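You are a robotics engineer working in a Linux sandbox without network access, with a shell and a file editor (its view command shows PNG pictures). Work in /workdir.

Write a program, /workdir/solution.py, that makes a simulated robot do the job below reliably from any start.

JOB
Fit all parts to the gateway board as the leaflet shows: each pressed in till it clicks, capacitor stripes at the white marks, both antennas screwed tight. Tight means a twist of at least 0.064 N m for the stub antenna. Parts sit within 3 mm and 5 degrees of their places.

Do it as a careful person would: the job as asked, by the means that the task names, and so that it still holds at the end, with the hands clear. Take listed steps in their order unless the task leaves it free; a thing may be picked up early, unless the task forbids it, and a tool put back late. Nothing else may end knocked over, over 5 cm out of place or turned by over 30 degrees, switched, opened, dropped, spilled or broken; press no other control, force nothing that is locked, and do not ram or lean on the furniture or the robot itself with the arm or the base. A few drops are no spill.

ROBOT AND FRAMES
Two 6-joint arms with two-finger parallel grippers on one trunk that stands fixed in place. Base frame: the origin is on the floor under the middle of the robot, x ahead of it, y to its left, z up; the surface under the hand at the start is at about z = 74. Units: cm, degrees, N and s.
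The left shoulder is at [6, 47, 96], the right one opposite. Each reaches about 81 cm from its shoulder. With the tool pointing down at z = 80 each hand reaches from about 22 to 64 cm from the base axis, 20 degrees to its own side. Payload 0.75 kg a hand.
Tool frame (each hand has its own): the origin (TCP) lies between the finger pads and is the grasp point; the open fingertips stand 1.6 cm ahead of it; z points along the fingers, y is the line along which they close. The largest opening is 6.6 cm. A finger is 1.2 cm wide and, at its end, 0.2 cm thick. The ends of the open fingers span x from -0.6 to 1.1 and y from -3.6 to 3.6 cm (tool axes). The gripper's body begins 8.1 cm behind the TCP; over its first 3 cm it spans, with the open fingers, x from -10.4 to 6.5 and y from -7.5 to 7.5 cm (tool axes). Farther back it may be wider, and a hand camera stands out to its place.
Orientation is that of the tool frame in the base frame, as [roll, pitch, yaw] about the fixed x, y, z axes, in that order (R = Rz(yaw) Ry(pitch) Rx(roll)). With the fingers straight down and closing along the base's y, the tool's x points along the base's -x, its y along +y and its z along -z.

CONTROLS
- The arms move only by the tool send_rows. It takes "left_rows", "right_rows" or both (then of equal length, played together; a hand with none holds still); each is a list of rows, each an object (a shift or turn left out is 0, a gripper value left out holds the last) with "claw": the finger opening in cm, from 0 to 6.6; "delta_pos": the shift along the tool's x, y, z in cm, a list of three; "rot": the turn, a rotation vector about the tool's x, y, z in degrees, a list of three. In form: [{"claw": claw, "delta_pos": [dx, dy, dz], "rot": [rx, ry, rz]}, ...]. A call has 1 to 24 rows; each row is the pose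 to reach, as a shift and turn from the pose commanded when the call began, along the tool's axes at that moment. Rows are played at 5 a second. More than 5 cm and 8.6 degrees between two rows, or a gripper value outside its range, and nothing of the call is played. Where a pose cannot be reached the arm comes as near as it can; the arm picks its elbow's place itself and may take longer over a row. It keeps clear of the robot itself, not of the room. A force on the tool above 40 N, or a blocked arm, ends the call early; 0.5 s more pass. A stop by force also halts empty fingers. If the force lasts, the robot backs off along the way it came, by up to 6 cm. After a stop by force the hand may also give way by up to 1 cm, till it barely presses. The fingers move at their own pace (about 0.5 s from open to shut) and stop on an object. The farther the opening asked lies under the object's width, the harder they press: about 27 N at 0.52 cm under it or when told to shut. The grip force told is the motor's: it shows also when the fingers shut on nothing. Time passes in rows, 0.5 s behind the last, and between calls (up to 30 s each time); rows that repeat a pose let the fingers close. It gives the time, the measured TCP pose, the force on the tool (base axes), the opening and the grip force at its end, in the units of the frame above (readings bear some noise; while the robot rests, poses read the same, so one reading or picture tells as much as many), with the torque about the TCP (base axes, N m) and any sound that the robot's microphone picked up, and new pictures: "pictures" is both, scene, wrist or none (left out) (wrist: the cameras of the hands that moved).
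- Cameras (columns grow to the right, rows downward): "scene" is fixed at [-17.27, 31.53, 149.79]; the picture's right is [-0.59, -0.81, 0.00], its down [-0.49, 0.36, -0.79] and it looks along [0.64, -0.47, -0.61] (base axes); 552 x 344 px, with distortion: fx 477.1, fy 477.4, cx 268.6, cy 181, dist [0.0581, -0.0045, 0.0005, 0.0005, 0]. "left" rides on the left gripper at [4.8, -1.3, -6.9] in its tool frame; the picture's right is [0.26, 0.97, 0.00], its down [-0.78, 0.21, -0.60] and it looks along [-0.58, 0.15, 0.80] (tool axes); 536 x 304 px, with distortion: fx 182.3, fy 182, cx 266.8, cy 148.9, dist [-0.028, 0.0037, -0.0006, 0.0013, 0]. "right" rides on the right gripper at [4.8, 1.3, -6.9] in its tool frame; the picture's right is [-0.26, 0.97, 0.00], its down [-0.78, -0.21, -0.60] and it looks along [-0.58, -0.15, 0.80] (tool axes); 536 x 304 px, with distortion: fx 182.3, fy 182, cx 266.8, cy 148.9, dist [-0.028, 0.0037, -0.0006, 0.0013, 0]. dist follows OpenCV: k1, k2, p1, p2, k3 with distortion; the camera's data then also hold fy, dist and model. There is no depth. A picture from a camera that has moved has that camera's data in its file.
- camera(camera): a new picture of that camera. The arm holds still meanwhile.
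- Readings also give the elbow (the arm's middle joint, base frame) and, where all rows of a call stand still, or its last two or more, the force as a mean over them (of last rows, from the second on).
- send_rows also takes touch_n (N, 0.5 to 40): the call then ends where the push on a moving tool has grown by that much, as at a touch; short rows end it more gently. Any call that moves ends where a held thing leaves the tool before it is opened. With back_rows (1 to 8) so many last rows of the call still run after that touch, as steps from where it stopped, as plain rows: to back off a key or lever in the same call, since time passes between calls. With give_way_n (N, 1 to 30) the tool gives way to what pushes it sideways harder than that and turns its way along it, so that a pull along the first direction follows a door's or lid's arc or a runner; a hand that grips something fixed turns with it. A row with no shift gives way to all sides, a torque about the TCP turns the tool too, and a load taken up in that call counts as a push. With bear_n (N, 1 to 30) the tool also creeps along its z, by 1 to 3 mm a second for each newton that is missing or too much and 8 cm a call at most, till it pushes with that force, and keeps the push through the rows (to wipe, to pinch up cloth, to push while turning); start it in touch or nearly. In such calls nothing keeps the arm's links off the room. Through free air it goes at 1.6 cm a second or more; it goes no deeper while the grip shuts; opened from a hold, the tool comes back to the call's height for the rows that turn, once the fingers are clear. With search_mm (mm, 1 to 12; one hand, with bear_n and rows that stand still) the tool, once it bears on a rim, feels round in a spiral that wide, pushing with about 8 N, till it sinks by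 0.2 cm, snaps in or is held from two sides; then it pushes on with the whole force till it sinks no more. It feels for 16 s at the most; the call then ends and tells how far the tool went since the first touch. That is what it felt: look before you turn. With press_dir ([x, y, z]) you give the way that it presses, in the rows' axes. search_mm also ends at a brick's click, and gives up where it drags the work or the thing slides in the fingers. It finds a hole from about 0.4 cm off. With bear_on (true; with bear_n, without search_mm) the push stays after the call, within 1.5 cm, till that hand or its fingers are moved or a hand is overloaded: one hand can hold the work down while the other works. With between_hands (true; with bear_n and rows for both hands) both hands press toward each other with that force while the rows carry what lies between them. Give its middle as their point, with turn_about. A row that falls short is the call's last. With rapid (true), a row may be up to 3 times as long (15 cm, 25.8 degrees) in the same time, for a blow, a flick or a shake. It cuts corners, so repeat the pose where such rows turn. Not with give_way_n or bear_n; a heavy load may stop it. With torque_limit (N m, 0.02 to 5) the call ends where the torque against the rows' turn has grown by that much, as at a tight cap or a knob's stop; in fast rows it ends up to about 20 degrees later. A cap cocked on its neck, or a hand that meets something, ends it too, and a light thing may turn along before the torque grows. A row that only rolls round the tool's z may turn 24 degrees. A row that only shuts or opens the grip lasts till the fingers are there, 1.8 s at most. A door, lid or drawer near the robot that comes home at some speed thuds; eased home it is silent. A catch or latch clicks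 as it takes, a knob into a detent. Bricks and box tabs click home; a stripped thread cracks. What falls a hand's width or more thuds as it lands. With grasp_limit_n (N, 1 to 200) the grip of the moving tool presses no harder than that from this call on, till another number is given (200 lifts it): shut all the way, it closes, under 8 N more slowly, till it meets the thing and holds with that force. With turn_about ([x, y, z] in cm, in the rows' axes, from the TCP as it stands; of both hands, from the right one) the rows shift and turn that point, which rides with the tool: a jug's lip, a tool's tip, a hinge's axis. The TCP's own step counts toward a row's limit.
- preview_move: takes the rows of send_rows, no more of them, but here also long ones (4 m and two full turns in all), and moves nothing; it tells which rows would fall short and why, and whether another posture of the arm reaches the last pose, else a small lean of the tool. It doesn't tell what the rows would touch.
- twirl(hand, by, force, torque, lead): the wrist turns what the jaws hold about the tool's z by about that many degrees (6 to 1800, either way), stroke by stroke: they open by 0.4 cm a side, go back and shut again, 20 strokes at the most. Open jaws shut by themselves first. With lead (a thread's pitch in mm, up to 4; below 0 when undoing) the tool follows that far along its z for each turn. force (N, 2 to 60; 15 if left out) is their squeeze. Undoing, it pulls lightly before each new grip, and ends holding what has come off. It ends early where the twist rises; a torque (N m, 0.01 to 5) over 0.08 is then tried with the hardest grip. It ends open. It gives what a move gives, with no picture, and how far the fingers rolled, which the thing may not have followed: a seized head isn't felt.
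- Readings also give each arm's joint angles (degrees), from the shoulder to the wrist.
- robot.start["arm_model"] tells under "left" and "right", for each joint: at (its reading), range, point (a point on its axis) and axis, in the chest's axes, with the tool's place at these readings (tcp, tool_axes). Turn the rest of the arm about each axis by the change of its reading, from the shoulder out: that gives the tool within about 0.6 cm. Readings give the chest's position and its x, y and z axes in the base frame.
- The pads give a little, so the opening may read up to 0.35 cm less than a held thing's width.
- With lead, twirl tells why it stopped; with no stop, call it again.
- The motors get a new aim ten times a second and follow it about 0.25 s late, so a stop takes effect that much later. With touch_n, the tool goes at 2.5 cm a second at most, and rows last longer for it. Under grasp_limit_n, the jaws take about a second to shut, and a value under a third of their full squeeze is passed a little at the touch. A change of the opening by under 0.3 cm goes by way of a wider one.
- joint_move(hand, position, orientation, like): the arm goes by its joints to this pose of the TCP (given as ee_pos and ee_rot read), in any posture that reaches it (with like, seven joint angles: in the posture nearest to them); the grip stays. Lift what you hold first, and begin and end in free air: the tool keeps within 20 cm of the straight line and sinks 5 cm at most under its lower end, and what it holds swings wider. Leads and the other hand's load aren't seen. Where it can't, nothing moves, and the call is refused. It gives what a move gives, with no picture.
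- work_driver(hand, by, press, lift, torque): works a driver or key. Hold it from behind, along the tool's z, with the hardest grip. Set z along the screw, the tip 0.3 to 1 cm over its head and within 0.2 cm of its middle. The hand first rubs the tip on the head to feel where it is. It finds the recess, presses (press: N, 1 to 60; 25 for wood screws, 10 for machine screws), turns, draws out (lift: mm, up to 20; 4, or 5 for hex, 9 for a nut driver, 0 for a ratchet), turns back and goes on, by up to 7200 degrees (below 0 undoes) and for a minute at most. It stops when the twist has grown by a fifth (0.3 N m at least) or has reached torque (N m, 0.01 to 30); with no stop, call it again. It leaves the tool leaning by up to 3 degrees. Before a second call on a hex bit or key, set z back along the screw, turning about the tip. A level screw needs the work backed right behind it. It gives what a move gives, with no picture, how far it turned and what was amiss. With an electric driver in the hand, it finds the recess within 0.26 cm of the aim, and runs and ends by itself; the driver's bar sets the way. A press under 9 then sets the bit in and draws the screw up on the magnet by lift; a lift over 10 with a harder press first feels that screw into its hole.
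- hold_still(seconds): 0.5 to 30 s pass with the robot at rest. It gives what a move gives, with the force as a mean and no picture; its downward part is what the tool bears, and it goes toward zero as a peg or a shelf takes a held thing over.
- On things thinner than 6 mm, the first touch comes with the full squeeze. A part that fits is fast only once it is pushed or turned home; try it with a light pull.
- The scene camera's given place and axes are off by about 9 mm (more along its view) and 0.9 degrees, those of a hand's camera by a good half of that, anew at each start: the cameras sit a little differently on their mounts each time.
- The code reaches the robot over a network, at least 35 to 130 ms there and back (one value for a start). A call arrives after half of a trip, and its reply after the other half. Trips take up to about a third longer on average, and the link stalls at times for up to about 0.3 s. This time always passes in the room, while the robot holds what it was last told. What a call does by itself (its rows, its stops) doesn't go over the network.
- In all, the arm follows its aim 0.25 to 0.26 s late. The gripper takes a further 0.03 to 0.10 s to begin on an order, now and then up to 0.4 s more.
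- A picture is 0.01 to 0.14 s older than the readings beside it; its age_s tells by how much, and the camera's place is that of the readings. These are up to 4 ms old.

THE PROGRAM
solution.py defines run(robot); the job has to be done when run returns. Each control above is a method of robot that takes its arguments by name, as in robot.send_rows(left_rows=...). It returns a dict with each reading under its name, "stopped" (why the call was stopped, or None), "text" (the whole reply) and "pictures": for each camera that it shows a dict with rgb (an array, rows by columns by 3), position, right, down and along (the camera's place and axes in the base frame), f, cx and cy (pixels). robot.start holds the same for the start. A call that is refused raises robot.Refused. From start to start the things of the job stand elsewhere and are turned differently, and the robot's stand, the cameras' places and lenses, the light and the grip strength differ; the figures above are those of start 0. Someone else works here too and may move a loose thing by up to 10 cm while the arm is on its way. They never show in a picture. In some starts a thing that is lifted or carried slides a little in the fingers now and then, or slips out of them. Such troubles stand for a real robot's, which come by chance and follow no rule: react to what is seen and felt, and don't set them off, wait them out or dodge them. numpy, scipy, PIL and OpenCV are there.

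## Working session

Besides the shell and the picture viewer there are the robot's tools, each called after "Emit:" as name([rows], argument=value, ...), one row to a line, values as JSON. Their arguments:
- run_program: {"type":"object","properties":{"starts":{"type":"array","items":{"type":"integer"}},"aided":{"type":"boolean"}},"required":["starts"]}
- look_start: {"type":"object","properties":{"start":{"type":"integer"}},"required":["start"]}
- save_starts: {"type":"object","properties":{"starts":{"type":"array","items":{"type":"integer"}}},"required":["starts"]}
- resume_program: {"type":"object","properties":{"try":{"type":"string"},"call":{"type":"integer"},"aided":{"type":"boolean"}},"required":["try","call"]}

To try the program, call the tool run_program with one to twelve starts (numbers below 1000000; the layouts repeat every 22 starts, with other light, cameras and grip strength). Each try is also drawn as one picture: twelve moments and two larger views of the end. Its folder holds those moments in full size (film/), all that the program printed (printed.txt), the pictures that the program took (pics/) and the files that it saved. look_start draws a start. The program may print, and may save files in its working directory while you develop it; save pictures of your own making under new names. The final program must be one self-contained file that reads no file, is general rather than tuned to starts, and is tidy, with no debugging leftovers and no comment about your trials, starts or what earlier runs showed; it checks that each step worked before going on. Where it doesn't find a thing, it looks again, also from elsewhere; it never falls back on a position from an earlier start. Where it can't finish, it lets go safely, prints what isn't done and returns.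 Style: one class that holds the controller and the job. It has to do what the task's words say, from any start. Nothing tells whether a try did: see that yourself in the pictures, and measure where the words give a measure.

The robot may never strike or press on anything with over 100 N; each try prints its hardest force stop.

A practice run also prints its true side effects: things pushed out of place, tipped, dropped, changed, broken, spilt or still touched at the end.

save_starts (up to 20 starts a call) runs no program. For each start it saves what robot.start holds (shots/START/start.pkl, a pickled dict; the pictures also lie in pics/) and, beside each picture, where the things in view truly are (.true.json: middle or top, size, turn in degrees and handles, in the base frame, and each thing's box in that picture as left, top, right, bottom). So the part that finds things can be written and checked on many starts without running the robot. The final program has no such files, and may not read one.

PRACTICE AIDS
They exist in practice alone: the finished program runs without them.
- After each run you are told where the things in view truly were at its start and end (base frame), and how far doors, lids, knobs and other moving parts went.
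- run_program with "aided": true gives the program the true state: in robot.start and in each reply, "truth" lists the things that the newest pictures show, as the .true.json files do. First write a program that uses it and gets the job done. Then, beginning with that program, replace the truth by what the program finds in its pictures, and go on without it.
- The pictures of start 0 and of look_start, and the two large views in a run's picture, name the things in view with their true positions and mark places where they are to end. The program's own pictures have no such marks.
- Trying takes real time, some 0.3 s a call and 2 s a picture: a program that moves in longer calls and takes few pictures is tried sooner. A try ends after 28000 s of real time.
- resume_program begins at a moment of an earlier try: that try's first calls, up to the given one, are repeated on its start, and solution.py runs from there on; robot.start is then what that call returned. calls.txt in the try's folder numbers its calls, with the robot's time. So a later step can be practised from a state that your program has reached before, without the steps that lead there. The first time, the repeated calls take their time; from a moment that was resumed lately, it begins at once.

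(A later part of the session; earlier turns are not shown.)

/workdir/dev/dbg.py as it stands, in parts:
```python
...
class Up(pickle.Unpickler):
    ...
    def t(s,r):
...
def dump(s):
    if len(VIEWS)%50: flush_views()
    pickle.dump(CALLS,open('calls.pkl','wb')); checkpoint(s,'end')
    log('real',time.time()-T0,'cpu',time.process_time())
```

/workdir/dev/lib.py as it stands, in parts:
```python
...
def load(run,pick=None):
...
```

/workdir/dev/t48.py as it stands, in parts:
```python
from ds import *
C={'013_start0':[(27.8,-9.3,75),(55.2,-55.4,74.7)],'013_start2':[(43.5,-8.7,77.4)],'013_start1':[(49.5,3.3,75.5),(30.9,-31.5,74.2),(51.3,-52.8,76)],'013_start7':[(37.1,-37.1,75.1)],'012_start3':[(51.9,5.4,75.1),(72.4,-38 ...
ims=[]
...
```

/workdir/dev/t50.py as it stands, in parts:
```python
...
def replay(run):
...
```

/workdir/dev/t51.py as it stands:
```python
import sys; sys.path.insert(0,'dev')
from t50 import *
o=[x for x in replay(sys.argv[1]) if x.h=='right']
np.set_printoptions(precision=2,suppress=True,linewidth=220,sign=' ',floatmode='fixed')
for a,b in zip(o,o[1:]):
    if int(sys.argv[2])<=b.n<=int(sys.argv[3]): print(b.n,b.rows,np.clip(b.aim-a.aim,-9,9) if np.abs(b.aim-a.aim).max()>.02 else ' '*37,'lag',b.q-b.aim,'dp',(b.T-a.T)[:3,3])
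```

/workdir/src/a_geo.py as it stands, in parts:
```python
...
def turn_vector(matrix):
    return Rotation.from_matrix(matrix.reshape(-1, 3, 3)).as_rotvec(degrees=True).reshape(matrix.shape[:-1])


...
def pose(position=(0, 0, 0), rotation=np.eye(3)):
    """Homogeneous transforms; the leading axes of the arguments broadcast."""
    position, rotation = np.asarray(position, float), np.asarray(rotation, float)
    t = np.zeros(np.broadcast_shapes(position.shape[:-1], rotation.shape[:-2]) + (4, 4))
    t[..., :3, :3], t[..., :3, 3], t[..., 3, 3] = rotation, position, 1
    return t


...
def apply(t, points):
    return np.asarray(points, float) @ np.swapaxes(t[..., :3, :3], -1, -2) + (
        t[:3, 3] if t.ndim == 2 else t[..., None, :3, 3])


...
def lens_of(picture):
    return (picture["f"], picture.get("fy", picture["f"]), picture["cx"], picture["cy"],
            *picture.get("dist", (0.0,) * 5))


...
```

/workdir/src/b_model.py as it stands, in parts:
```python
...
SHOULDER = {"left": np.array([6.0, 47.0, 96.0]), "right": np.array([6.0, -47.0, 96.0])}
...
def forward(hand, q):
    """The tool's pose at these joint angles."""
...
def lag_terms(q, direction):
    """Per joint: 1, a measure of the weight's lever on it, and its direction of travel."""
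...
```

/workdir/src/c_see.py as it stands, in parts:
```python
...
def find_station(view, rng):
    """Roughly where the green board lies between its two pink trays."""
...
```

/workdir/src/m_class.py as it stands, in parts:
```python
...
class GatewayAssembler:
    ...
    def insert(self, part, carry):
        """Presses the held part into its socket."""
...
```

```bash
cd /workdir; grep -v '#' runs/016_start1/log.txt | head; python dev/t51.py 016_start1 0 200 | cut -c1-130
```

```text
[ 20.46 -70.23 107.14 -12.07  34.86  29.27]
3 1                                       lag [ 0.15  1.41  0.08  0.26  0.16  0.09] dp [-0.02 -0.01 -0.02]
4 1                                       lag [ 0.14  1.39  0.11  0.26  0.15  0.08] dp [-0.01 -0.01  0.00]
5 1 [ 0.00 -0.00  0.00  1.00  0.00  0.00] lag [ 0.19  1.33  0.19 -0.44  0.14  0.25] dp [-0.08  0.07 -0.01]
6 1 [ 0.00  0.00  0.00  0.20 -0.00  0.00] lag [ 0.14  1.26  0.19 -0.44  0.15  0.03] dp [ 0.00  0.00  0.04]
7 1 [ 0.00  0.00  0.00  0.20 -0.00 -0.00] lag [ 0.14  1.23  0.21 -0.24  0.03  0.08] dp [-0.01  0.09  0.01]
8 1 [ 0.00 -0.00  0.00  0.20  0.00  0.00] lag [ 0.15  1.23  0.24 -0.45  0.00  0.10] dp [-0.01  0.00 -0.01]
9 1 [-0.00  0.00 -0.00  0.20  0.00 -0.00] lag [ 0.13  1.23  0.30 -0.10 -0.24  0.01] dp [-0.01  0.11 -0.02]
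10 1 [ 0.00 -0.00 -0.00  0.20  0.00  0.00] lag [ 0.14  1.17  0.38 -0.28 -0.15  0.10] dp [-0.07 -0.02 -0.01]
11 1 [ 0.00  0.00  0.00 -0.20  0.00  0.00] lag [ 0.14  1.15  0.41 -0.09 -0.16  0.11] dp [-0.01  0.00  0.00]
12 1 [ 0.00  0.00  0.00 -0.20  0.00  0.00] lag [ 0.14  1.15  0.41  0.11 -0.16  0.11] dp [ 0.00  0.00  0.00]
13 1 [ 0.00  0.00  0.00 -0.20 -0.00  0.00] lag [ 0.13  1.11  0.44 -0.30 -0.18  0.32] dp [ 0.05 -0.12  0.03]
14 1 [ 0.00  0.00 -0.00 -0.20  0.00  0.00] lag [ 0.13  1.09  0.45 -0.10 -0.17  0.32] dp [-0.01  0.00  0.01]
15 1 [-0.00  0.00  0.00 -0.20 -0.00  0.00] lag [ 0.00  1.08  0.50  0.19 -0.13  0.22] dp [-0.02 -0.09 -0.03]
16 1 [ 0.00  0.00  0.00 -0.20  0.00 -0.00] lag [ 0.03  1.08  0.47  0.08  0.00  0.22] dp [ 0.00 -0.05  0.01]
17 1 [-0.00 -0.00  0.00 -0.20 -0.00  0.00] lag [ 0.05  1.09  0.46  0.18  0.04  0.23] dp [ 0.00 -0.01  0.00]
18 1 [ 0.00  0.00 -0.00  0.00  1.00 -0.00] lag [ 0.04  1.09  0.44 -0.05 -0.29  0.22] dp [-0.16 -0.15 -0.05]
19 1 [ 0.00  0.00  0.00  0.00  0.20  0.00] lag [-0.03  1.09  0.43 -0.11 -0.11  0.01] dp [-0.08 -0.12 -0.03]
20 1 [ 0.00  0.00 -0.00 -0.00  0.20  0.00] lag [-0.06  1.09  0.41  0.34  0.01 -0.29] dp [-0.12  0.01 -0.04]
21 1 [ 0.00  0.00  0.00  0.00  0.20  0.00] lag [-0.01  1.09  0.40  0.21 -0.02 -0.04] dp [-0.04 -0.02 -0.01]
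22 1 [ 0.00  0.00  0.00 -0.00  0.20 -0.00] lag [-0.02  1.08  0.42  0.19 -0.11 -0.13] dp [-0.04 -0.03 -0.01]
23 1 [-0.00 -0.00  0.00  0.00  0.20  0.00] lag [-0.02  1.02  0.43  0.11 -0.00 -0.17] dp [-0.08 -0.06  0.01]
24 1 [ 0.00  0.00 -0.00  0.00 -0.20 -0.00] lag [-0.02  1.01  0.42  0.12  0.22 -0.17] dp [ 0.00  0.00  0.01]
25 1 [ 0.00  0.00  0.00 -0.00 -0.20  0.00] lag [-0.03  1.07  0.38 -0.15  0.04 -0.06] dp [ 0.16  0.01  0.03]
26 1 [ 0.00  0.00  0.00  0.00 -0.20  0.00] lag [-0.02  1.03  0.42 -0.25  0.14  0.03] dp [ 0.01  0.00  0.01]
27 1 [ 0.00  0.00  0.00  0.00 -0.20 -0.00] lag [-0.02  1.03  0.42 -0.25  0.34  0.03] dp [ 0.00  0.00  0.00]
28 1 [ 0.00  0.00 -0.00  0.00 -0.20  0.00] lag [ 0.02  1.04  0.39  0.08 -0.10  0.08] dp [ 0.17  0.20  0.07]
29 1 [ 0.00 -0.00  0.00 -0.00 -0.20  0.00] lag [-0.02  1.02  0.41  0.30  0.02 -0.23] dp [ 0.00  0.02  0.00]
30 1 [ 0.00  0.00  0.00  0.00 -0.20  0.00] lag [-0.02  1.01  0.40  0.25  0.25 -0.09] dp [ 0.00 -0.01  0.01]
31 1 [ 0.00  0.00  0.00  0.00  0.00  1.00] lag [-0.02  0.99  0.39  0.01  0.37 -0.15] dp [ 0.00 -0.06  0.02]
32 1 [ 0.00 -0.00  0.00 -0.00  0.00  0.20] lag [-0.02  0.98  0.38 -0.03  0.40 -0.22] dp [ 0.00 -0.01  0.01]
33 1 [ 0.00  0.00 -0.00  0.00  0.00  0.20] lag [ 0.00  0.99  0.40  0.27  0.37 -0.27] dp [-0.04  0.07 -0.03]
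34 1 [ 0.00  0.00  0.00 -0.00  0.00  0.20] lag [-0.02  0.99  0.39  0.39  0.35 -0.49] dp [ 0.01  0.01  0.01]
35 1 [ 0.00  0.00 -0.00  0.00  0.00  0.20] lag [-0.01  0.97  0.35  0.38  0.18 -0.68] dp [ 0.07  0.04  0.05]
36 1 [ 0.00  0.00  0.00  0.00 -0.00  0.20] lag [-0.04  0.95  0.38  0.35  0.06 -0.70] dp [ 0.03 -0.01  0.01]
37 1 [ 0.00 -0.00  0.00  0.00  0.00 -0.20] lag [-0.06  0.95  0.39  0.36  0.06 -0.52] dp [ 0.00 -0.01  0.00]
38 1 [ 0.00  0.00  0.00  0.00  0.00 -0.20] lag [-0.05  0.93  0.41  0.35  0.05 -0.31] dp [-0.01  0.00  0.00]
39 1 [ 0.00  0.00  0.00 -0.00  0.00 -0.20] lag [-0.05  0.94  0.40 -0.18  0.12  0.05] dp [ 0.03 -0.10  0.01]
40 1 [ 0.00  0.00 -0.00 -0.00 -0.00 -0.20] lag [-0.01  0.95  0.39 -0.34  0.06  0.51] dp [ 0.03  0.01  0.01]
41 1 [ 0.00  0.00  0.00  0.00 -0.00 -0.20] lag [-0.01  0.93  0.43 -0.23 -0.11  0.52] dp [ 0.02  0.04  0.01]
42 1 [ 0.00 -0.00  0.00  0.00  0.00 -0.20] lag [ 0.01  0.92  0.44 -0.24 -0.11  0.75] dp [-0.01  0.01  0.00]
43 1 [ 0.00  0.00  0.00  0.00  0.00 -0.20] lag [-0.04  0.98  0.33 -0.10  0.36  0.40] dp [-0.08 -0.07 -0.04]
44 1 [ 0.05  0.00  0.00 -0.00  0.00 -0.00] lag [-0.10  0.91  0.42  0.03  0.07  0.29] dp [ 0.03  0.05  0.03]
45 1 [ 0.05 -0.00  0.00  0.00  0.00 -0.00] lag [-0.14  0.91  0.41  0.02  0.07  0.31] dp [ 0.00  0.01  0.00]
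46 1 [ 0.05  0.00 -0.00 -0.00 -0.00  0.00] lag [-0.21  0.89  0.43  0.10 -0.06  0.23] dp [ 0.03  0.02  0.02]
47 1 [ 0.05  0.00  0.00  0.00 -0.00  0.00] lag [-0.26  0.90  0.43  0.09 -0.08  0.24] dp [ 0.00  0.00 -0.01]
48 1 [ 0.05  0.00  0.00  0.00  0.00  0.00] lag [-0.30  0.89  0.45  0.09 -0.08  0.25] dp [-0.01  0.00  0.00]
49 1 [ 0.05  0.00 -0.00 -0.00 -0.00  0.00] lag [-0.29  0.88  0.43  0.29  0.12  0.04] dp [-0.07  0.05 -0.01]
50 1 [ 0.05  0.00  0.00  0.00  0.00  0.00] lag [-0.31  0.90  0.41 -0.02  0.23 -0.25] dp [ 0.00 -0.05  0.00]
51 1 [ 0.05  0.00  0.00 -0.00  0.00  0.00] lag [-0.22  0.84  0.49 -0.13  0.12 -0.11] dp [-0.03  0.08  0.01]
52 1                                       lag [-0.25  0.85  0.45 -0.01  0.11 -0.15] dp [ 0.02  0.01  0.01]
53 1                                       lag [-0.23  0.86  0.44 -0.01  0.12 -0.13] dp [ 0.00  0.01  0.00]
54 1                                       lag [-0.20  0.85  0.46 -0.17  0.04  0.12] dp [ 0.02  0.00  0.01]
55 1                                       lag [-0.21  0.89  0.45 -0.12 -0.01 -0.02] dp [ 0.01  0.01 -0.02]
56 1                                       lag [-0.24  0.85  0.40  0.19  0.22 -0.22] dp [-0.05  0.01  0.02]
57 1                                       lag [-0.24  0.85  0.40  0.19  0.22 -0.22] dp [ 0.00  0.00  0.00]
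58 1                                       lag [-0.22  0.84  0.42  0.09  0.12 -0.11] dp [ 0.02  0.01  0.01]
59 1                                       lag [-0.23  0.84  0.39  0.10  0.15 -0.13] dp [ 0.01  0.00  0.01]
60 1 [ 1.50  2.50  2.00  2.00 -2.00  2.00] lag [-0.31  0.36  0.20 -0.09 -0.30 -0.61] dp [-1.16  1.13 -2.15]
61 1 [ 1.50  2.50  2.00  2.00 -2.00  2.00] lag [-0.57  0.68 -0.28  0.17  0.05 -0.94] dp [-1.47  0.83 -2.55]
62 1 [-1.50 -2.50 -2.00 -2.00  2.00 -2.00] lag [-0.32  1.53  0.97  0.55 -0.15 -0.44] dp [ 0.69 -1.03  1.34]
63 1 [-1.50 -2.50 -2.00 -2.00  2.00 -2.00] lag [-0.14  1.60  1.14  0.55 -0.24 -0.33] dp [ 1.44 -0.93  2.46]
64 1 [ 1.50  2.50  2.00  2.00 -2.00  2.00] lag [-0.65  0.30  0.43  0.08 -0.30 -0.77] dp [-0.73  0.88 -1.33]
65 1 [ 1.50  2.50  2.00  2.00 -2.00  2.00] lag [-0.58  0.36  0.37  0.16 -0.43 -0.91] dp [-1.62  1.00 -2.52]
66 1 [-1.50 -2.50 -2.00 -2.00  2.00 -2.00] lag [ 0.01  1.84  0.58  0.29  0.14 -0.10] dp [ 0.97 -0.75  1.35]
67 1 [-1.50 -2.50 -2.00 -2.00  2.00 -2.00] lag [ 0.07  1.21  1.17  0.62  0.01 -0.22] dp [ 1.29 -1.01  2.73]
68 1 [ 1.50  2.50  2.00  2.00 -2.00  2.00] lag [-0.32  0.21  0.19 -0.24 -0.09 -0.14] dp [-0.58  0.95 -1.39]
69 1 [ 1.50  2.50  2.00  2.00 -2.00  2.00] lag [-0.23 -0.08  0.39 -0.20  0.03 -0.59] dp [-1.79  0.93 -2.43]
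70 1 [-1.50 -2.50 -2.00 -2.00  2.00 -2.00] lag [ 0.44  1.09  1.64 -0.01 -0.33  0.58] dp [ 0.61 -0.79  1.14]
71 1 [-1.50 -2.50 -2.00 -2.00  2.00 -2.00] lag [ 0.51  1.37  1.00 -0.13  0.16  0.80] dp [ 1.78 -0.92  2.67]
72 5 [ 1.50  2.50  2.00  2.00 -2.00  2.00] lag [-0.11  0.21  0.08 -0.36 -0.04  0.06] dp [-0.58  0.92 -1.32]
73 5 [ 1.50  2.50  2.00  2.00 -2.00  2.00] lag [-0.04  0.26  0.02 -0.45 -0.01  0.29] dp [-1.65  0.95 -2.54]
74 5 [-1.50 -2.50 -2.00 -2.00  2.00 -2.00] lag [ 0.10  1.37  1.01  0.34 -0.07  0.02] dp [ 0.77 -1.01  1.27]
75 5 [-1.50 -2.50 -2.00 -2.00  2.00 -2.00] lag [ 0.09  1.45  0.89  0.45  0.22 -0.17] dp [ 1.53 -1.03  2.56]
76 5 [ 1.50  2.50  2.00  2.00 -2.00  2.00] lag [-0.37  0.39  0.13  0.02 -0.31 -0.29] dp [-0.61  1.00 -1.43]
77 5 [ 1.50  2.50  2.00  2.00 -2.00  2.00] lag [-0.34  0.29  0.10 -0.13 -0.22 -0.37] dp [-1.64  0.91 -2.45]
78 5 [-1.50 -2.50 -2.00 -2.00  2.00 -2.00] lag [ 0.22  1.48  0.74  0.12  0.29  0.32] dp [ 0.76 -0.84  1.35]
79 5 [-1.50 -2.50 -2.00 -2.00  2.00 -2.00] lag [ 0.23  1.40  0.81  0.15  0.24  0.10] dp [ 1.54 -1.01  2.62]
80 5 [ 1.50  2.50  2.00  2.00 -2.00  2.00] lag [-0.23  0.31  0.03 -0.12  0.06 -0.24] dp [-0.71  0.98 -1.44]
81 5 [ 1.50  2.50  2.00  2.00 -2.00  2.00] lag [-0.36  0.30 -0.07 -0.07  0.04 -0.25] dp [-1.56  0.87 -2.48]
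82 5 [-1.50 -2.50 -2.00 -2.00  2.00 -2.00] lag [ 0.21  1.44  0.60  0.21  0.46  0.12] dp [ 0.77 -0.82  1.38]
83 5 [-1.50 -2.50 -2.00 -2.00  2.00 -2.00] lag [ 0.45  1.31  1.05 -0.04  0.01  0.39] dp [ 1.40 -0.93  2.50]
84 15 [ 1.50  2.50  2.00  2.00 -2.00  2.00] lag [-0.39  0.39  0.03  0.10 -0.21 -0.77] dp [-0.53  0.85 -1.44]
85 15 [ 1.50  2.50  2.00  2.00 -2.00  2.00] lag [-0.20  0.15  0.09  0.12  0.07 -0.25] dp [-1.78  0.99 -2.42]
86 15 [-1.50 -2.50 -2.00 -2.00  2.00 -2.00] lag [ 0.10  1.24  1.21  0.38 -0.28 -0.01] dp [ 0.78 -0.97  1.26]
87 15 [-1.50 -2.50 -2.00 -2.00  2.00 -2.00] lag [ 0.26  1.47  0.78  0.24  0.05 -0.04] dp [ 1.68 -0.90  2.62]
88 15 [ 1.50  2.50  2.00  2.00 -2.00  2.00] lag [-0.13  0.27  0.07 -0.38  0.13  0.16] dp [-0.80  0.91 -1.42]
89 15 [ 1.50  2.50  2.00  2.00 -2.00  2.00] lag [-0.37  0.43  0.00  0.15 -0.13 -0.43] dp [-1.56  0.90 -2.59]
90 15 [-1.50 -2.50 -2.00 -2.00  2.00 -2.00] lag [ 0.30  1.49  0.98 -0.10  0.09  0.50] dp [ 0.67 -0.88  1.31]
91 15 [-1.50 -2.50 -2.00 -2.00  2.00 -2.00] lag [ 0.30  1.52  0.78  0.21  0.35  0.22] dp [ 1.59 -0.96  2.64]
92 15 [ 1.50  2.50  2.00  2.00 -2.00  2.00] lag [-0.19  0.32 -0.19 -0.10  0.38 -0.05] dp [-0.63  0.97 -1.29]
93 15 [ 1.50  2.50  2.00  2.00 -2.00  2.00] lag [-0.22  0.06  0.20  0.08  0.06 -0.14] dp [-1.77  0.89 -2.52]
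94 15 [-1.50 -2.50 -2.00 -2.00  2.00 -2.00] lag [-0.01  1.58  0.65  0.77  0.18 -0.44] dp [ 0.97 -0.89  1.24]
95 15 [-1.50 -2.50 -2.00 -2.00  2.00 -2.00] lag [ 0.09  1.45  0.85  0.41  0.28 -0.33] dp [ 1.44 -1.08  2.58]
```

```bash
cd /workdir; cat > dev/t52.py <<'E'
import sys; sys.path.insert(0,'dev')
from t50 import *
np.set_printoptions(precision=2,suppress=True,linewidth=220,sign=' ',floatmode='fixed')
for run,h in (('014_start1','right'),('014_start1','left'),('013_start2','right'),('013_start7','right'),('013_start14','right')):
    try: o=[x for x in replay(run) if x.h==h]
    except Exception as e: print(run,e); continue
    R=np.full((len(o)-1,6),np.nan); W=[]
    for j in range(6):
        A=np.array([lag_terms(b.q,np.sign(b.q-a.q))[j] for a,b in zip(o,o[1:])]); y=np.array([(b.q-b.aim)[j] for b in o[1:]]); m=np.array([abs((b.q-a.q)[j])>.5 for a,b in zip(o,o[1:])])
        w=np.linalg.lstsq(A[m],y[m],rcond=None)[0]; R[m,j]=(y-A@w)[m]; W.append(w)
    print(run,h,len(o),np.ravel(W)); print('  std',np.nanstd(R,0),'autocorr',np.nanmean(R[1:]*R[:-1],0)/np.nanvar(R,0))
    E=np.array([(forward(h,b.q)-forward(h,b.q-np.nan_to_num(r)))[:3,3] for b,r in zip(o[1:],R) if np.isfinite(r[1])]); print('  cart',E.std(0))
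E
python dev/t52.py; python - <<'E'
import json,glob,numpy as np
for i in range(22):
    f=glob.glob(f'/workdir/shots/{i}/pics/*scene.true.json')
    if not f: continue
    d=json.load(open(f[0])); d=d if isinstance(d,list) else d.get('things',d)
    b=[t for t in d if 'board' in t['name']]
    if i==0: print([t['name'] for t in d], b)
E
```

```text
014_start1 right 268 [ 0.03  0.00 -0.08 -0.16  1.37 -0.80 -0.38  1.04 -0.37 -0.01  0.55 -0.15 -0.00  0.15 -0.08  0.02  0.00 -0.30]
  std [ 0.22  0.24  0.40  0.19  0.31  0.26] autocorr [ 0.08 -0.06 -0.28 -0.06 -0.10  0.24]
  cart [ 0.12  0.12  0.17]
014_start1 left 84 [ 0.02  0.00 -0.11 -0.33  1.52 -0.75 -0.08  0.63 -0.39  0.06  0.30 -0.09 -0.00  0.16 -0.15 -0.05  0.00 -0.31]
  std [ 0.23  0.21  0.36  0.25  0.28  0.29] autocorr [-0.19 -0.09 -0.13  0.22  0.32  0.26]
  cart [ 0.13  0.14  0.21]
013_start2 [Errno 2] No such file or directory: 'runs/013_start2/calls.pkl'
013_start7 [Errno 2] No such file or directory: 'runs/013_start7/calls.pkl'
013_start14 [Errno 2] No such file or directory: 'runs/013_start14/calls.pkl'
['medium shield can', 'small shield can', 'long shield can', 'heat sink', 'heat sink', 'blade fuse', 'blade fuse', 'three-way terminal plug', 'four-way terminal plug', 'five-way terminal plug', 'plug-in relay', 'plug-in relay', 'plug-in relay', 'capacitor', 'capacitor', 'radio card'] []
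```

```bash
cd /workdir; cat > dev/t53.py <<'E'
import sys; sys.path.insert(0,'dev')
from lib import *
rng=np.random.default_rng(0); S={}
for i in range(22):
    if not os.path.exists(f'shots/{i}/start.pkl'): continue
    p=pickle.load(open(f'shots/{i}/start.pkl','rb'))['pictures']['scene']
    v=Record(rgb=p['rgb'].astype(np.float32),lens=lens_of(p),camera=pose(p['position'],np.c_[p['right'],p['down'],p['along']]))
    st,val=find_station(v,rng); S[i]=st
    a=apply(st,[(5.93,11.9,0),(5.93,-11.9,0)])
    print(i,st[:3,3].round(1),turn_vector(st[:3,:3])[2].round(0),round(val,2),'ANT1 r/l',[np.linalg.norm((a[0]-SHOULDER[h])[:2]).round(0) for h in('right','left')],'ANT2',np.linalg.norm((a[1]-SHOULDER['right'])[:2]).round(0))
pickle.dump(S,open('dev/stations.pkl','wb'))
E
python dev/t53.py | sed 's/np.float64//g'; cat src/d_fit.py
```

```text
0 [ 55.1 -25.1  76.6] 0.0 0.91 ANT1 r/l [(65.0), (82.0)] ANT2 56.0
1 [ 47.7 -30.4  76.6] 0.0 0.83 ANT1 r/l [(56.0), (81.0)] ANT2 48.0
2 [ 48.4 -31.9  76.6] -1.0 0.87 ANT1 r/l [(55.0), (83.0)] ANT2 48.0
3 [ 49.  -20.5  76.6] -0.0 0.79 ANT1 r/l [(62.0), (74.0)] ANT2 51.0
4 [ 52.9 -28.6  76.6] 0.0 0.85 ANT1 r/l [(61.0), (83.0)] ANT2 53.0
5 [ 51.5 -34.6  76.6] -0.0 0.82 ANT1 r/l [(57.0), (87.0)] ANT2 51.0
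6 [ 48.4 -29.5  76.6] 1.0 0.77 ANT1 r/l [(56.0), (80.0)] ANT2 49.0
7 [ 47.8 -18.4  76.6] 0.0 0.91 ANT1 r/l [(63.0), (72.0)] ANT2 51.0
8 [ 48.2 -29.3  76.6] 1.0 0.77 ANT1 r/l [(56.0), (80.0)] ANT2 49.0
9 [ 47.  -24.   76.6] 0.0 0.76 ANT1 r/l [(58.0), (76.0)] ANT2 48.0
10 [ 52.6 -27.2  76.6] 1.0 0.91 ANT1 r/l [(61.0), (81.0)] ANT2 53.0
11 [ 47.9 -10.2  76.6] 0.0 0.91 ANT1 r/l [(68.0), (66.0)] ANT2 54.0
12 [ 48.3 -11.9  76.6] 0.0 0.84 ANT1 r/l [(67.0), (67.0)] ANT2 54.0
13 [ 56.1 -25.2  76.6] 0.0 0.97 ANT1 r/l [(65.0), (82.0)] ANT2 57.0
14 [46.7 -8.6 76.6] 0.0 0.92 ANT1 r/l [(69.0), (64.0)] ANT2 54.0
15 [ 48.5 -21.1  76.6] -0.0 0.74 ANT1 r/l [(61.0), (74.0)] ANT2 50.0
16 [46.9 -8.1 76.6] -1.0 0.79 ANT1 r/l [(69.0), (64.0)] ANT2 54.0
17 [ 48.2 -20.2  76.6] -0.0 0.95 ANT1 r/l [(62.0), (73.0)] ANT2 50.0
18 [ 52.6 -23.4  76.6] -0.0 0.92 ANT1 r/l [(63.0), (79.0)] ANT2 54.0
19 [ 46.4 -31.   76.6] 1.0 0.82 ANT1 r/l [(54.0), (81.0)] ANT2 47.0


# ---------------------------------------------------------------- finding the parts in pictures

def tones(rgb):
    """Warmth, tint and lightness of colours."""
    return np.log(rgb + 25) @ np.array([[70, 0, -70], [41, -82, 41], [33, 33, 33]]).T - (0, 0, 400)


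def colour_table():
    """For each colour, in steps of four, how likely each material is."""
    tone = tones(4 * np.mgrid[0:64, 0:64, 0:64].reshape(3, -1).T + 1.5)
    odds = np.zeros((len(tone), len(PLAIN)), np.float32)
    for material, middle, (a, b, c, d, e, f) in COLOURS:
        far = np.square((tone - middle) @ np.linalg.inv([[a, b, d], [0, c, e], [0, 0, f]])).sum(1)
        odds[:, MATERIALS.index(material)] += (1 + far / 8) ** -5.5 / (a * c * f)
    odds[:, :2] *= np.clip(np.exp((tone[:, 2:] - 55) / 15), 0.1, 4)
    return (odds / (odds.sum(1, keepdims=True) + 1e-30)).reshape(64, 64, 64, -1).astype(np.float16)


COLOUR_TABLE = colour_table()
SHARP = 12
FAMILIES = (("orange", "red"), ("blue", "navy"), ("green",), ("white",), ("black",))


def materials_in(rgb):
    index = np.clip(rgb / 4, 0, 63).astype(np.uint8)
    return COLOUR_TABLE[index[..., 0], index[..., 1], index[..., 2]].astype(np.float32)


def covered_by(view, parts, margin):
    """Which pixels these parts cover, widened by a margin in cm."""
    mask = np.zeros(view.rgb.shape[:2], np.uint8)
    for part in parts:
        local = apply(inverse(view.camera) @ part.place, part.kind.hull.vertices)
        if local[:, 2].min() > 1 and (np.abs(local[:, :2]).max(1) < 2 * local[:, 2]).all():
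            rim = cv2.convexHull(project(view.lens, local).round().astype(np.int32))
            cv2.fillConvexPoly(mask, rim, 1)
            cv2.polylines(mask, [rim], True, 1, 1 + int(2 * margin * view.lens[0] / local[:, 2].mean()))
    return mask > 0


def blobs_in(view, parts):
    """Areas in the parts' colours that neither the scenery nor the known parts explain."""
    chances = materials_in(view.rgb * view.gains)
    free = (view.finger_distance > 4) & ~covered_by(view, parts, 0.3)
    eye, found = view.camera[:3, 3], []
    for colours in FAMILIES:
        numbers = [PLAIN.index(colour) for colour in colours]
        mask = (chances[..., numbers].sum(2) > 0.6) & free & (view.scenery >> numbers[0] & 1 == 0)
        count, labels, stats, centres = cv2.connectedComponentsWithStats(
            cv2.morphologyEx(mask.astype(np.uint8), cv2.MORPH_OPEN, np.ones((3, 3))))
        for label in range(1, count):
            line = sight_lines(view.lens, centres[label])[0]
            ray = view.camera[:3, :3] @ unit(line)
            distance = (TABLE_HEIGHT + 1.2 - eye[2]) / min(ray[2], -0.01)
            area = stats[label, 4] * (distance / view.lens[0]) ** 2 / np.linalg.norm(line) ** 3
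            if 0 < distance < 48 and slant(ray) < 80 and 0.5 < area < 60:
                mine = cv2.GaussianBlur((labels == label).astype(np.float32), (0, 0), view.lens[0] / distance)
                ray = view.camera[:3, :3] @ unit(sight_lines(view.lens, cv2.minMaxLoc(mine)[3])[0])
                found.append(Record(colours=colours, eye=eye, ray=ray, point=eye + distance * ray, area=area, view=view,
                                    worth=stats[label, 4] / distance))
    return found


def patch_of(view, middle, radius, others=(), screens=()):
    """The piece of a view round a point, with each pixel's evidence for each material; None if it is out of sight."""
    local = apply(inverse(view.camera), middle)
    if local[2] < 2 or np.abs(local[:2]).max() > 2 * local[2]:
        return None
    half = 1.1 * radius * view.lens[0] * np.linalg.norm(local) / local[2] ** 2 + 4
    u0, v0 = np.maximum(project(view.lens, local) - half, 0).astype(int)
    u1, v1 = np.maximum(project(view.lens, local) + half, 0).astype(int)
    rgb = view.rgb[v0:v1, u0:u1].astype(np.float32) * view.gains
    if min(rgb.shape[:2]) < 10:
        return None
    lens, scale = (*view.lens[:2], view.lens[2] - u0, view.lens[3] - v0, *view.lens[4:]), view.lens[0] / np.linalg.norm(local)
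    v, u = np.mgrid[0:rgb.shape[0], 0:rgb.shape[1]]
    rays = sight_lines(lens, np.stack([u, v], -1)).reshape(*u.shape, 3)
    free = (view.finger_distance > 1.5)[v0:v1, u0:u1] & ~covered_by(view, others, 0.05)[v0:v1, u0:u1]
    free &= nearest_entry(screens, view.camera[:3, 3], rays @ view.camera[:3, :3].T) > local[2] - 1
    free[[0, -1]], free[:, [0, -1]] = False, False
    chances, tone = materials_in(rgb), tones(rgb).astype(np.float32)
    doubtful = chances * ((view.scenery[v0:v1, u0:u1, None] >> np.arange(len(PLAIN))) & 1)
    evidence = ((chances - doubtful) @ EVIDENCE + doubtful @ np.where(EVIDENCE > 0, 0, 2 * EVIDENCE).clip(-1)).astype(np.float32)
    around = cv2.medianBlur(np.clip(tone[..., 2] + 40, 0, 255).astype(np.uint8), 2 * int(0.35 * scale) + 3) - 40.0
    for material, (sign, weight) in SPOTS.items():
        spots = cv2.GaussianBlur(np.maximum(sign * (tone[..., 2] - around), 0), (0, 0), 0.06 * scale)
        evidence[..., MATERIALS.index(material)] += weight * np.clip(spots / 6 - 0.5, -1, 1)
    return Record(view=view, window=np.s_[v0:v1, u0:u1], rgb=rgb, tones=tone, lens=lens, camera=view.camera, free=free,
                  evidence=evidence * free[..., None], blurred={}, rays=rays, scale=scale)


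def softened(patch, kind, blur):
    """A patch's evidence for a part's materials, one below the other, blurred; details are widened first."""
    if (blur, kind.name) not in patch.blurred:
        layers = []
        for material in kind.samples.palette:
            layer, width = patch.evidence[..., material], 2 * int(0.7 * blur * patch.scale) + 1
            if MATERIALS[material] != kind.colour:
                layer = cv2.dilate(layer, np.ones((width, width)))
            layers.append(cv2.GaussianBlur(layer, (0, 0), max(blur * patch.scale, 0.5)) * patch.free)
        patch.blurred[blur, kind.name] = np.concatenate(layers)
    return patch.blurred[blur, kind.name]


def rough_scores(kind, places, patches, blur):
    """How well the colours bear out each pose of a part, in square cm; the evidence is blurred by that many cm."""
    total, samples = 0, kind.samples
    for patch in patches:
        rows = patch.rgb.shape[0]
        local = (inverse(patch.camera) @ places).astype(np.float32)
        pixels = project(patch.lens, apply(local, samples.points))
        pixels[..., 1] = np.clip(pixels[..., 1], 0, rows - 1) + rows * samples.layers
        eyes = inverse(local)[:, :3, 3] - kind.height / 2 * EZ
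        facing = np.maximum(unit(eyes) @ samples.normals.T, 0) * samples.seen[(eyes @ DIRECTIONS.T).argmax(1)]
        size = (patch.lens[0] / patch.scale) ** 2 / (eyes ** 2).sum(1)
        total = total + size * (facing * sample(softened(patch, kind, blur), pixels)).sum(1)
    return total


def drawn(kind, place, patch):
    """The material that each pixel of a patch shows if the part lies there; -1 beside the part."""
    eye = inverse(place) @ patch.camera
    rays = patch.rays @ eye[:3, :3].T
    inside = np.isfinite(entry(kind.hull, eye[:3, 3], rays))
    picture = np.full(inside.shape, -1)
    picture[inside] = kind.materials[first_piece(kind.pieces, eye[:3, 3], rays[inside])[0]]
    return picture


def fine_score(kind, place, patches):
    """The evidence for a pose from pixels and edges, and the area of the part in sight (square cm)."""
    score = most = 0
    for patch in patches:
        picture = drawn(kind, place, patch)
        edges = find_edges(kind, place, patch, 1.5)
        score += 0.06 * (edges.weights * (edges.strength * np.exp(-edges.errors ** 2) - 0.3)).sum()
        score += np.take_along_axis(patch.evidence, picture[..., None], 2).sum() / patch.scale ** 2
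        most += ((picture >= 0) & (picture != MATERIALS.index("mirror")) & patch.free).sum() / patch.scale ** 2
    return score, most


def middle_of(kind, place):
    return apply(place, kind.height / 2 * EZ)


def moved(kind, places, steps):
    """Poses of a part nudged about its middle."""
    return nudged(places @ pose(kind.height / 2 * EZ), steps) @ pose(-kind.height / 2 * EZ)


def find_edges(kind, place, patch, reach):
    """Where the part's visible edges lie in a patch: points, their normals in the picture and the offsets found."""
    edges, eye = kind.edges, inverse(place) @ patch.camera
    facing = (unit(eye[:3, 3] - edges.points)[:, None] * edges.normals).sum(-1)
    rim = facing.prod(1) < 0
    crease = (facing.min(1) > 0.25) & (edges.normals.prod(1).sum(1) < 0.5) & (reach < 3)
    keep = np.nonzero(rim | crease)[0]
    keep = keep[first_piece(kind.pieces, eye[:3, 3], edges.points[keep] - eye[:3, 3])[1] > 0.997]
    local = inverse(eye)
    pixels, normals = line_normals(patch.lens, apply(local, edges.points[keep]), edges.directions[keep] @ local[:3, :3].T)
    beside = pixels + np.array([-1.2, 1.2])[:, None, None] * normals
    rays = sight_lines(patch.lens, np.r_[beside.reshape(-1, 2), [[0, 0]]])[:-1] @ eye[:3, :3].T
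    first, second = kind.materials[first_piece(kind.pieces, eye[:3, 3], rays)[0]].reshape(2, -1)
    offsets = np.arange(-reach, reach + 0.01, 0.5)

    def rise(image, gap):
        return across(image, pixels, normals, offsets + gap) - across(image, pixels, normals, offsets - gap)

    change, rows = rise(patch.evidence, 1.25), np.arange(len(keep))
    agreement = change[rows, :, second] - change[rows, :, first]
    sharpness = np.linalg.norm(rise(patch.tones, 0.75), axis=-1) - np.linalg.norm(rise(patch.tones, 2.25), axis=-1) / 3
    response = np.sqrt(np.maximum(sharpness, 0) / SHARP) * (0.6 + 0.4 * np.clip(agreement, -1, 1))
    errors, strength = peak(response + (reach >= 3) * agreement / 2, offsets)
    free = sample(patch.free.astype(np.float32), pixels + np.array([-2.0, 2.0])[:, None, None] * normals).min(0) > 0.99
    clear = free & ((first != second) | crease[keep])
    return Record(points=apply(place, edges.points[keep][clear]), normals=normals[clear], errors=errors[clear],
                  weights=np.where(first != second, 1, 0.5)[clear], strength=np.minimum(strength, 1)[clear])


def fit_edges(kind, place, patches, prior=None, start=None, reaches=(4, 3, 2, 1.5, 1.5)):
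    """Refines a part's pose by its edges, near a start pose of which the prior tells how well it is known."""
    start = place if start is None else start
    prior = np.diag(1 / np.square([0.5] * 3 + [10] * 3)) if prior is None else prior
    lift = pose(kind.height / 2 * EZ)
    for reach in reaches:
        slopes, errors = [], []
        for patch in patches:
            edges = find_edges(kind, place, patch, reach)
            trust = edges.weights * edges.strength * (edges.strength > 0.25)
            along = pixel_slopes(patch.lens, patch.camera, edges.points, edges.normals)
            slopes.append(step_slopes(along, edges.points, middle_of(kind, place)) * trust[:, None])
            errors.append(edges.errors * trust)
        step, information, _ = robust_step(np.concatenate(slopes), np.concatenate(errors), 0.15 + reach / 7, 4 * prior,
                                           difference(place @ lift, start @ lift))
        place = moved(kind, place, step)
    return place, information / 4


# Per round of the search: blur, shift and turn of the trials, trials for each pose, poses kept.
SEARCH_ROUNDS = ((0.3, 0.5, 6, 2, 40), (0.3, 0.25, 9, 8, 20), (0.3, 0.15, 7, 12, 10), (0.12, 0.12, 5, 20, 6),
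                 (0.06, 0.07, 3, 25, 3))


def distinct(kind, places):
    """The poses that differ clearly from all before them."""
    turned = (places[:, None, :3, :3] @ kind.symmetry).reshape(len(places), -1, 9)
    alike = (turned @ places[:, :3, :3].reshape(-1, 9).T).max(1) > 1 + 2 * np.cos(np.radians(14))
    middles = apply(places, [kind.height / 2 * EZ])[:, 0]
    alike &= np.linalg.norm(middles[:, None] - middles, axis=-1) < 0.6
    return places[~np.tril(alike, -1).any(1)]


def sunk(kind, places, ground):
    """How deep each pose puts a part into the table or into one of the ground's bodies."""
    corners = apply(places, kind.hull.vertices[::1 + len(kind.hull.vertices) // 24])
    depth = TABLE_HEIGHT - corners[..., 2]
    for body in ground:
        depth = np.maximum(depth, -(corners @ body.normals.T + body.heights).max(-1))
    return np.maximum(depth.max(-1) - 0.12, 0)


def search_part(kind, blob, site, patches, rng):
    """The poses on a blob's line of sight that the colours bear out best: flat on the floor, and leaning."""
    def on_ray(heights):
        return blob.eye + np.multiply.outer((site.floor + heights - blob.eye[2]) / blob.ray[2], blob.ray)

    spins = pose(rotation=about(EZ, np.arange(0, 360 / len(kind.symmetry[:2]), 15)))[:, None]
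    middles = on_ray(apply(kind.rests, [kind.bulk[0].vertices.mean(0)])[:, 0, 2])
    flat = (pose(middles * [1, 1, 0] + site.floor * EZ) @ spins @ kind.rests).reshape(-1, 4, 4)
    leaning = pose(on_ray(rng.uniform(0.3, 2.2, 250)), Rotation.random(250, random_state=rng).as_matrix())
    found = []
    for places, freedom in ((flat, [1, 1, 0, 0, 0, 1]), (leaning @ pose(-kind.height / 2 * EZ), 1)):
        if found and not site.may_lean:
            return found[0], []
        if found:
            tipped = rng.normal(0, [0.2] * 3 + [15] * 3, (16, len(found[0]), 6))
            places = np.r_[places, moved(kind, found[0], tipped).reshape(-1, 4, 4)]
        for blur, shift, swing, tries, kept in SEARCH_ROUNDS:
            steps = rng.normal(0, [shift] * 3 + [swing] * 3, (max(tries, 200 // len(places)), len(places), 6)) * freedom
            trials = np.r_[[places], moved(kind, places, steps)]
            scores = (rough_scores(kind, trials.reshape(-1, 4, 4), patches, blur).reshape(trials.shape[:2])
                      - 4 * sunk(kind, trials, site.ground))
            best = np.argsort(-scores.max(0))[:3 * kept]
            places = distinct(kind, trials[scores.argmax(0)[best], best])[:kept]
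        found.append(places)
    return found


def twins_of(kind, place):
    """Kinds and poses that look much like this one."""
    turns = [np.eye(3), *about(np.eye(3), [180] * 3)]
    if kind.name == "capacitor":
        turns = [flip @ roll for flip in turns[:2] for roll in about(EZ, np.arange(0, 360, 15))]
    elif kind.name in ("relay", "3-way plug") or "card" in kind.name:
        axis = EY if kind.name == "relay" else EX
        turns += [quarter @ t for quarter in about(axis, [90]) for t in turns]
    lift = pose(kind.height / 2 * EZ)
    alike = [other for other in MODELS if other is kind or "card" in other.name and "card" in kind.name]
    return [(other, place @ lift @ pose(rotation=t) @ inverse(lift)) for other in alike for t in turns]


def scenery_of(view, station, leaflet):
    """For each pixel, a bit for each material that the fixed things there can look like."""
    v, u = np.mgrid[0:view.rgb.shape[0]:4, 0:view.rgb.shape[1]:4]
    rays = sight_lines(view.lens, np.stack([u, v], -1) + 1.5) @ view.camera[:3, :3].T
    eye = view.camera[:3, 3]
    depth = (TABLE_HEIGHT - eye[2]) / np.minimum(rays[:, 2], -1e-3)
    away = (np.abs(apply(inverse(station), eye + rays * depth[:, None])[:, :2] - (9.5, 0)) > (37, 64)).any(1)
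    away |= nearest_entry([(PLINTH, np.eye(4)), (LEAFLET, leaflet), (LEAFLET_MARGIN, leaflet)], eye, rays) < depth
    bits = np.zeros(view.rgb.shape[:2], np.uint16)
    for where, materials in ((away, PLAIN[2:]),
                             (np.isfinite(nearest_entry([(b, station) for b in CARRIER], eye, rays)), ("black", "white", "gold")),
                             (np.isfinite(nearest_entry([(BOARD, station)], eye, rays)), ("green",))):
        wide = cv2.resize(cv2.dilate(where.reshape(u.shape).astype(np.uint8), np.ones((3, 3))), bits.shape[::-1])
        bits |= wide * np.uint16(sum(1 << MATERIALS.index(m) for m in materials))
    return bits


def laid(kind, place, floor):
    """The nearest pose in which a part rests flat on the floor."""
    ups = kind.rests[:, 2, :3] @ place[:3, :3].T
    up = ups[ups[:, 2].argmax()]
    if kind.name == "capacitor" and abs(place[2, 2]) < 0.7:
        up = unit(EZ - place[2, 2] * place[:3, 2])
    elif kind.name == "capacitor" and place[2, 2] > 0:
        up = place[:3, 2]
    place = moved(kind, place, np.r_[0, 0, 0, unit(np.cross(up, EZ)) * slant(-up)])
    return shifted(place, (floor - apply(place, kind.hull.vertices)[:, 2].min()) * EZ)


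def resting_prior(kind, place):
    """How well the pose of a part that rests flat is known beforehand."""
    prior = np.diag(1 / np.square([0.5, 0.5, 0.07, 0.5, 0.5, 10]))
    if kind.name == "capacitor":
        off_axis = np.eye(3) - np.outer(place[:3, 2], place[:3, 2])
        prior[3:, 3:] = off_axis @ prior[3:, 3:] @ off_axis + np.eye(3) / 100
    return prior


def polish(kind, place, patches, floor=None):
    """The best of a pose and its look-alikes once their edges are fitted; flat on the floor if one is given."""
    def refined(other, spot, reaches):
        return fit_edges(other, spot, patches, None if floor is None else resting_prior(other, spot), reaches=reaches)

    twins = twins_of(kind, refined(kind, place, (4, 3, 2))[0])
    if floor is not None:
        twins = [(other, laid(other, spot, floor)) for other, spot in twins]
    rough = [rough_scores(other, spot[None], patches, 0)[0] for other, spot in twins]
    fits = []
    for other, spot in (twins[i] for i in np.argsort(rough)[::-1][:3]):
        spot, information = refined(other, spot, (3, 2, 1.5))
        score, most = fine_score(other, spot, patches)
        fits.append(Record(kind=other, place=spot, information=information, score=score, most=most, flat=floor is not None))
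    return max(fits, key=lambda fit: fit.score)


def recognise(kinds, blob, site, patches, rng):
    """The kind of part and the pose that best explain a blob; site tells what it may rest on."""
    starts = ([], [])
    for kind in kinds:
        for group, places in zip(starts, search_part(kind, blob, site, patches, rng)):
            group += [(rough_scores(kind, place[None], patches, 0)[0], kind, place) for place in places]
    fits = [polish(kind, place, patches, floor) for group, floor, count in zip(starts, (site.floor, None), (2, 1))
            for _, kind, place in sorted(group, key=lambda start: -start[0])[:count + (len(kinds) > 1)]]
    return max(fits, key=lambda fit: fit.score - fit.most * (0.15 + 0.04 * (not fit.flat) + sunk(fit.kind, fit.place, site.ground)))
```

```bash
cd /workdir; cat dev/t49.py; cat dev/ds.py | head -60; grep -n "def " src/c_see.py; tail -12 runs/014_start9/log.txt | cut -c1-160 | head -4; grep '#' runs/014_start9/log.txt | tail -4 | cut -c1-160; ls runs/014_start9/st runs/014_start1/st
```

```text
from ds import *
import sys
F=fits()
for r in [RUNS[int(i)] for i in sys.argv[1:]]:
    s,V=get(r); del V
    s.parts=[Record(kind=KIND[f['kind']],place=f['place'],flat=f['flat'],state='loose',examined=True) for f in F if f['run']==r and f['score']>.3*f['most']]
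    used=set(); print(r,s.station[:3,3])
    for k in MODELS[:-1]:
        for p in [p for p in s.parts if p.kind is k]:
            so=[x for x in k.sockets if x not in used][:1]; out=''
            if not so: continue
            for i in range(5):
                t0=time.process_time(); c=s.plan(p,so,[]); dt=time.process_time()-t0
                if c is None: out+=' NONE %.1fs'%dt; break
                a,b=p.place@c.hold,c.goal@c.hold; out+=' [%s %.0f>%.0f w%.1f+%.1f %s %.1fs]'%(c.hand[0],slant(a[:3,2]),slant(b[:3,2]),c.width,c.opening-c.width,c.socket or c.goal[:2,3].round(),dt)
                p.place=c.goal; p.flat=True
                if c.socket: p.state='seated'; used.add(c.socket); break
            print('  ',k.name,out)
from lib import *
RUNS=['013_start0','013_start1','013_start2','013_start7','013_start9','013_start14','012_start3','012_start13']
def get(run):
    c=f'/workdir/dev/cal_{run}.pkl'; L,V=load(run); s=revive(L)
    if os.path.exists(c):
        s.station,s.leaflet,A=pickle.load(open(c,'rb'))
        for h in A: s.arms[h].offsets,s.arms[h].base,s.arms[h].mount=A[h]
        for v in V: s.place_view(v)
        return s,V
    s,V=recal(run,dz=-.2); pickle.dump((s.station,s.leaflet,{h:(a.offsets,a.base,a.mount) for h,a in s.arms.items()}),open(c,'wb')); return s,V
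def crop(v,c,half=3.2,size=260):
    l=apply(inverse(v.camera),c); uv=project(v.lens,l); s=size/(2*half*v.lens[0]/l[2]); o=uv-size/2/s
    M=np.array([[s,0,-(o[0]-.5)*s-.5],[0,s,-(o[1]-.5)*s-.5]])
    return cv2.warpAffine(np.clip(v.rgb,0,255).astype(np.uint8),M,(size,size),flags=cv2.INTER_CUBIC),s,o
NAME={'medium shield can':['medium can'],'small shield can':['small can'],'long shield can':['long can'],'heat sink':['heat sink'],'blade fuse':['red fuse','blue fuse'],'three-way terminal plug':['3-way plug'],'four-way terminal plug':['4-way plug'],'five-way terminal plug':['5-way plug'],'plug-in relay':['relay'],'capacitor':['capacitor'],'radio card':['orange radio card','purple radio card'],'antenna':['antenna']}
KIND={k.name:k for k in MODELS}
def prep(s,V):
    m={'left':[],'right':[]}
    for v in V:
        v.scenery=scenery_of(v,s.station,s.leaflet)
        c=v.rgb[::4,::4][(v.scenery[::4,::4]==0)&(v.finger_distance[::4,::4]>5)]; c=c[(c[:,2]>1.15*c[:,0])&(c[:,1]>1.05*c[:,0])]
        if len(c)>500: m[v.hand].append(np.median(c,0)/np.median(c[:,1]))
    for v in V: v.gains=(np.array([.85,1,1.12])/np.median(m[v.hand],0)).astype(np.float32); v.rgb=v.rgb.astype(np.uint8)
def draw(p,kind,place,size=260,c=(255,255,0)):
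    mid=middle_of(kind,place); v=p.view; half=np.ptp(kind.hull.vertices,axis=0).max()*.8
    im,s,o=crop(v,mid,half,size)
    for b in kind.pieces: wire(im,v.lens,inverse(v.camera)@place,b,s,c,o)
    return im
def fits():
    F=pickle.load(open('/workdir/dev/fits0.pkl','rb'))+pickle.load(open('/workdir/dev/fits1.pkl','rb'))
    for f in F:
        for v in f['views']: v.rgb,v.scenery,v.finger_distance=(cv2.imdecode(x,-1) for x in (v.rgb,v.scenery,v.finger_distance))
        f['P']=[patch_of(v,f['c'],4.2) for v in f['views']]
    return F
def sheet(F,name,size=200):
    ims=[]
    for f in F:
        for p in (f['P']*2)[:2]:
            im=draw(p,KIND[f['kind']],f['place'],size); cv2.putText(im,'%s %.2f'%(f['run'][-2:],f['score']/max(f['most'],.01)),(2,12),0,.45,(255,255,255)); ims.append(im)
    show(ims,8,name)
PAL=np.array([(120,160,200),(240,160,190),(255,140,0),(255,0,0),(0,120,255),(0,0,140),(0,200,0),(255,255,255),(0,0,0),(200,200,0),(170,0,255)],float)
def classes(p,c,half=2.8,size=200):
    v=p.view; a=Record(**vars(v)); a.rgb=materials_in(v.rgb*v.gains)@PAL
    return [crop(v,c,half,size)[0],crop(a,c,half,size)[0]]
def truths():
    TR={}
    for r in RUNS:
        L=pickle.load(open(f'../runs/{r}/log.pkl','rb'))
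        for d in (L['views'] if 'views' in L else pickle.load(open(f'../runs/{r}/views0.pkl','rb'))):
            for t in d['truth']: TR[r,tuple(t['centre'])]=t
    return TR
def frames(F,TR):
    X={}
    for r in RUNS:
        G=[f for f in F if f['run']==r and (r,tuple(f['c'])) in TR]; A=np.array([middle_of(KIND[f['kind']],f['place']) for f in G]); B=np.array([f['c'] for f in G])
        M=lambda x:nudged(pose([50,-20,75]),x)@pose([-50,20,-75])
        X[r]=M(least_squares(lambda x:(apply(M(x),B)-A).ravel(),np.zeros(6),loss='cauchy',f_scale=.1).x)
    return X
def edged(p,k,pl,size=300,reach=2):
    im,s,o=crop(p.view,middle_of(k,pl),np.ptp(k.hull.vertices,axis=0).max()*.7,size); e=find_edges(k,pl,p,reach)
3:def pixel_slopes(lens, camera, points, normals):
10:def step_slopes(slopes, points, pivot):
15:def robust_step(slopes, errors, sigma, prior, offset):
25:def joined(*finders):
29:def fit_camera(lens, camera, start, spread, stages):
41:def search_camera(lens, start, spread, shapes, widths, rng):
47:        def score(steps):
60:def measure_mount(view, start, rng):
68:    def finder(reach):
69:        def find(camera):
83:def greenness(rgb):
88:def pinkness(rgb):
92:def blueness(rgb):
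96:def balance(mat):
101:def find_pattern(view, start, spread, pattern, rng):
105:    def places(steps):
108:    def score(steps):
120:def find_station(view, rng):
129:def find_leaflet(view, station, rng):
138:def measure_board(view, start, spread, blockers, rng):
143:    def visible(camera, lines, bodies, margin):
156:    def rim(image, lines, reach):
157:        def find(camera):
163:    def frames(reach):
164:        def find(camera):
183:def finger_distance(lens, shape, mount, width):
192:def shows(view, points, margin):
199:def weight_root(information, floor):
               ~~~~~~~^^^^^^^^^^^^^^^^^^^^
  File "solution.py", line 1581, in sweep
    view = self.look_from(*aim)
  File "solution.py", line 1522, in look_from
  #39 t75.5 swing/travel r [-17.55 -38.81  16.82] z [-0.4  -0.   -0.91] F [-7.  3. -1.] w 6.59 0.1  
  #40 t76.4 grip/look r [-17.51 -38.83  16.84] z [-0.4  -0.   -0.91] F [-8.  3. -1.] w 6.59 0.1 {'pictures': 'wrist'} 
  #41 t77.7 swing/travel r [-20.38 -51.28  16.66] z [-0.2   0.   -0.98] F [-6.  6.  0.] w 6.59 0.2  
  #42 t78.5 grip/look r [-20.31 -51.33  16.62] z [-0.2   0.   -0.98] F [-6.  7. -1.] w 6.59 0.0 {'pictures': 'wrist'} 
runs/014_start1/st:
101.pkl
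109.pkl
133.pkl
140.pkl
173.pkl
181.pkl
213.pkl
221.pkl
260.pkl
267.pkl
305.pkl
313.pkl
321.pkl
329.pkl
337.pkl
353.pkl
72.pkl
78.pkl

runs/014_start9/st:
42.pkl
```

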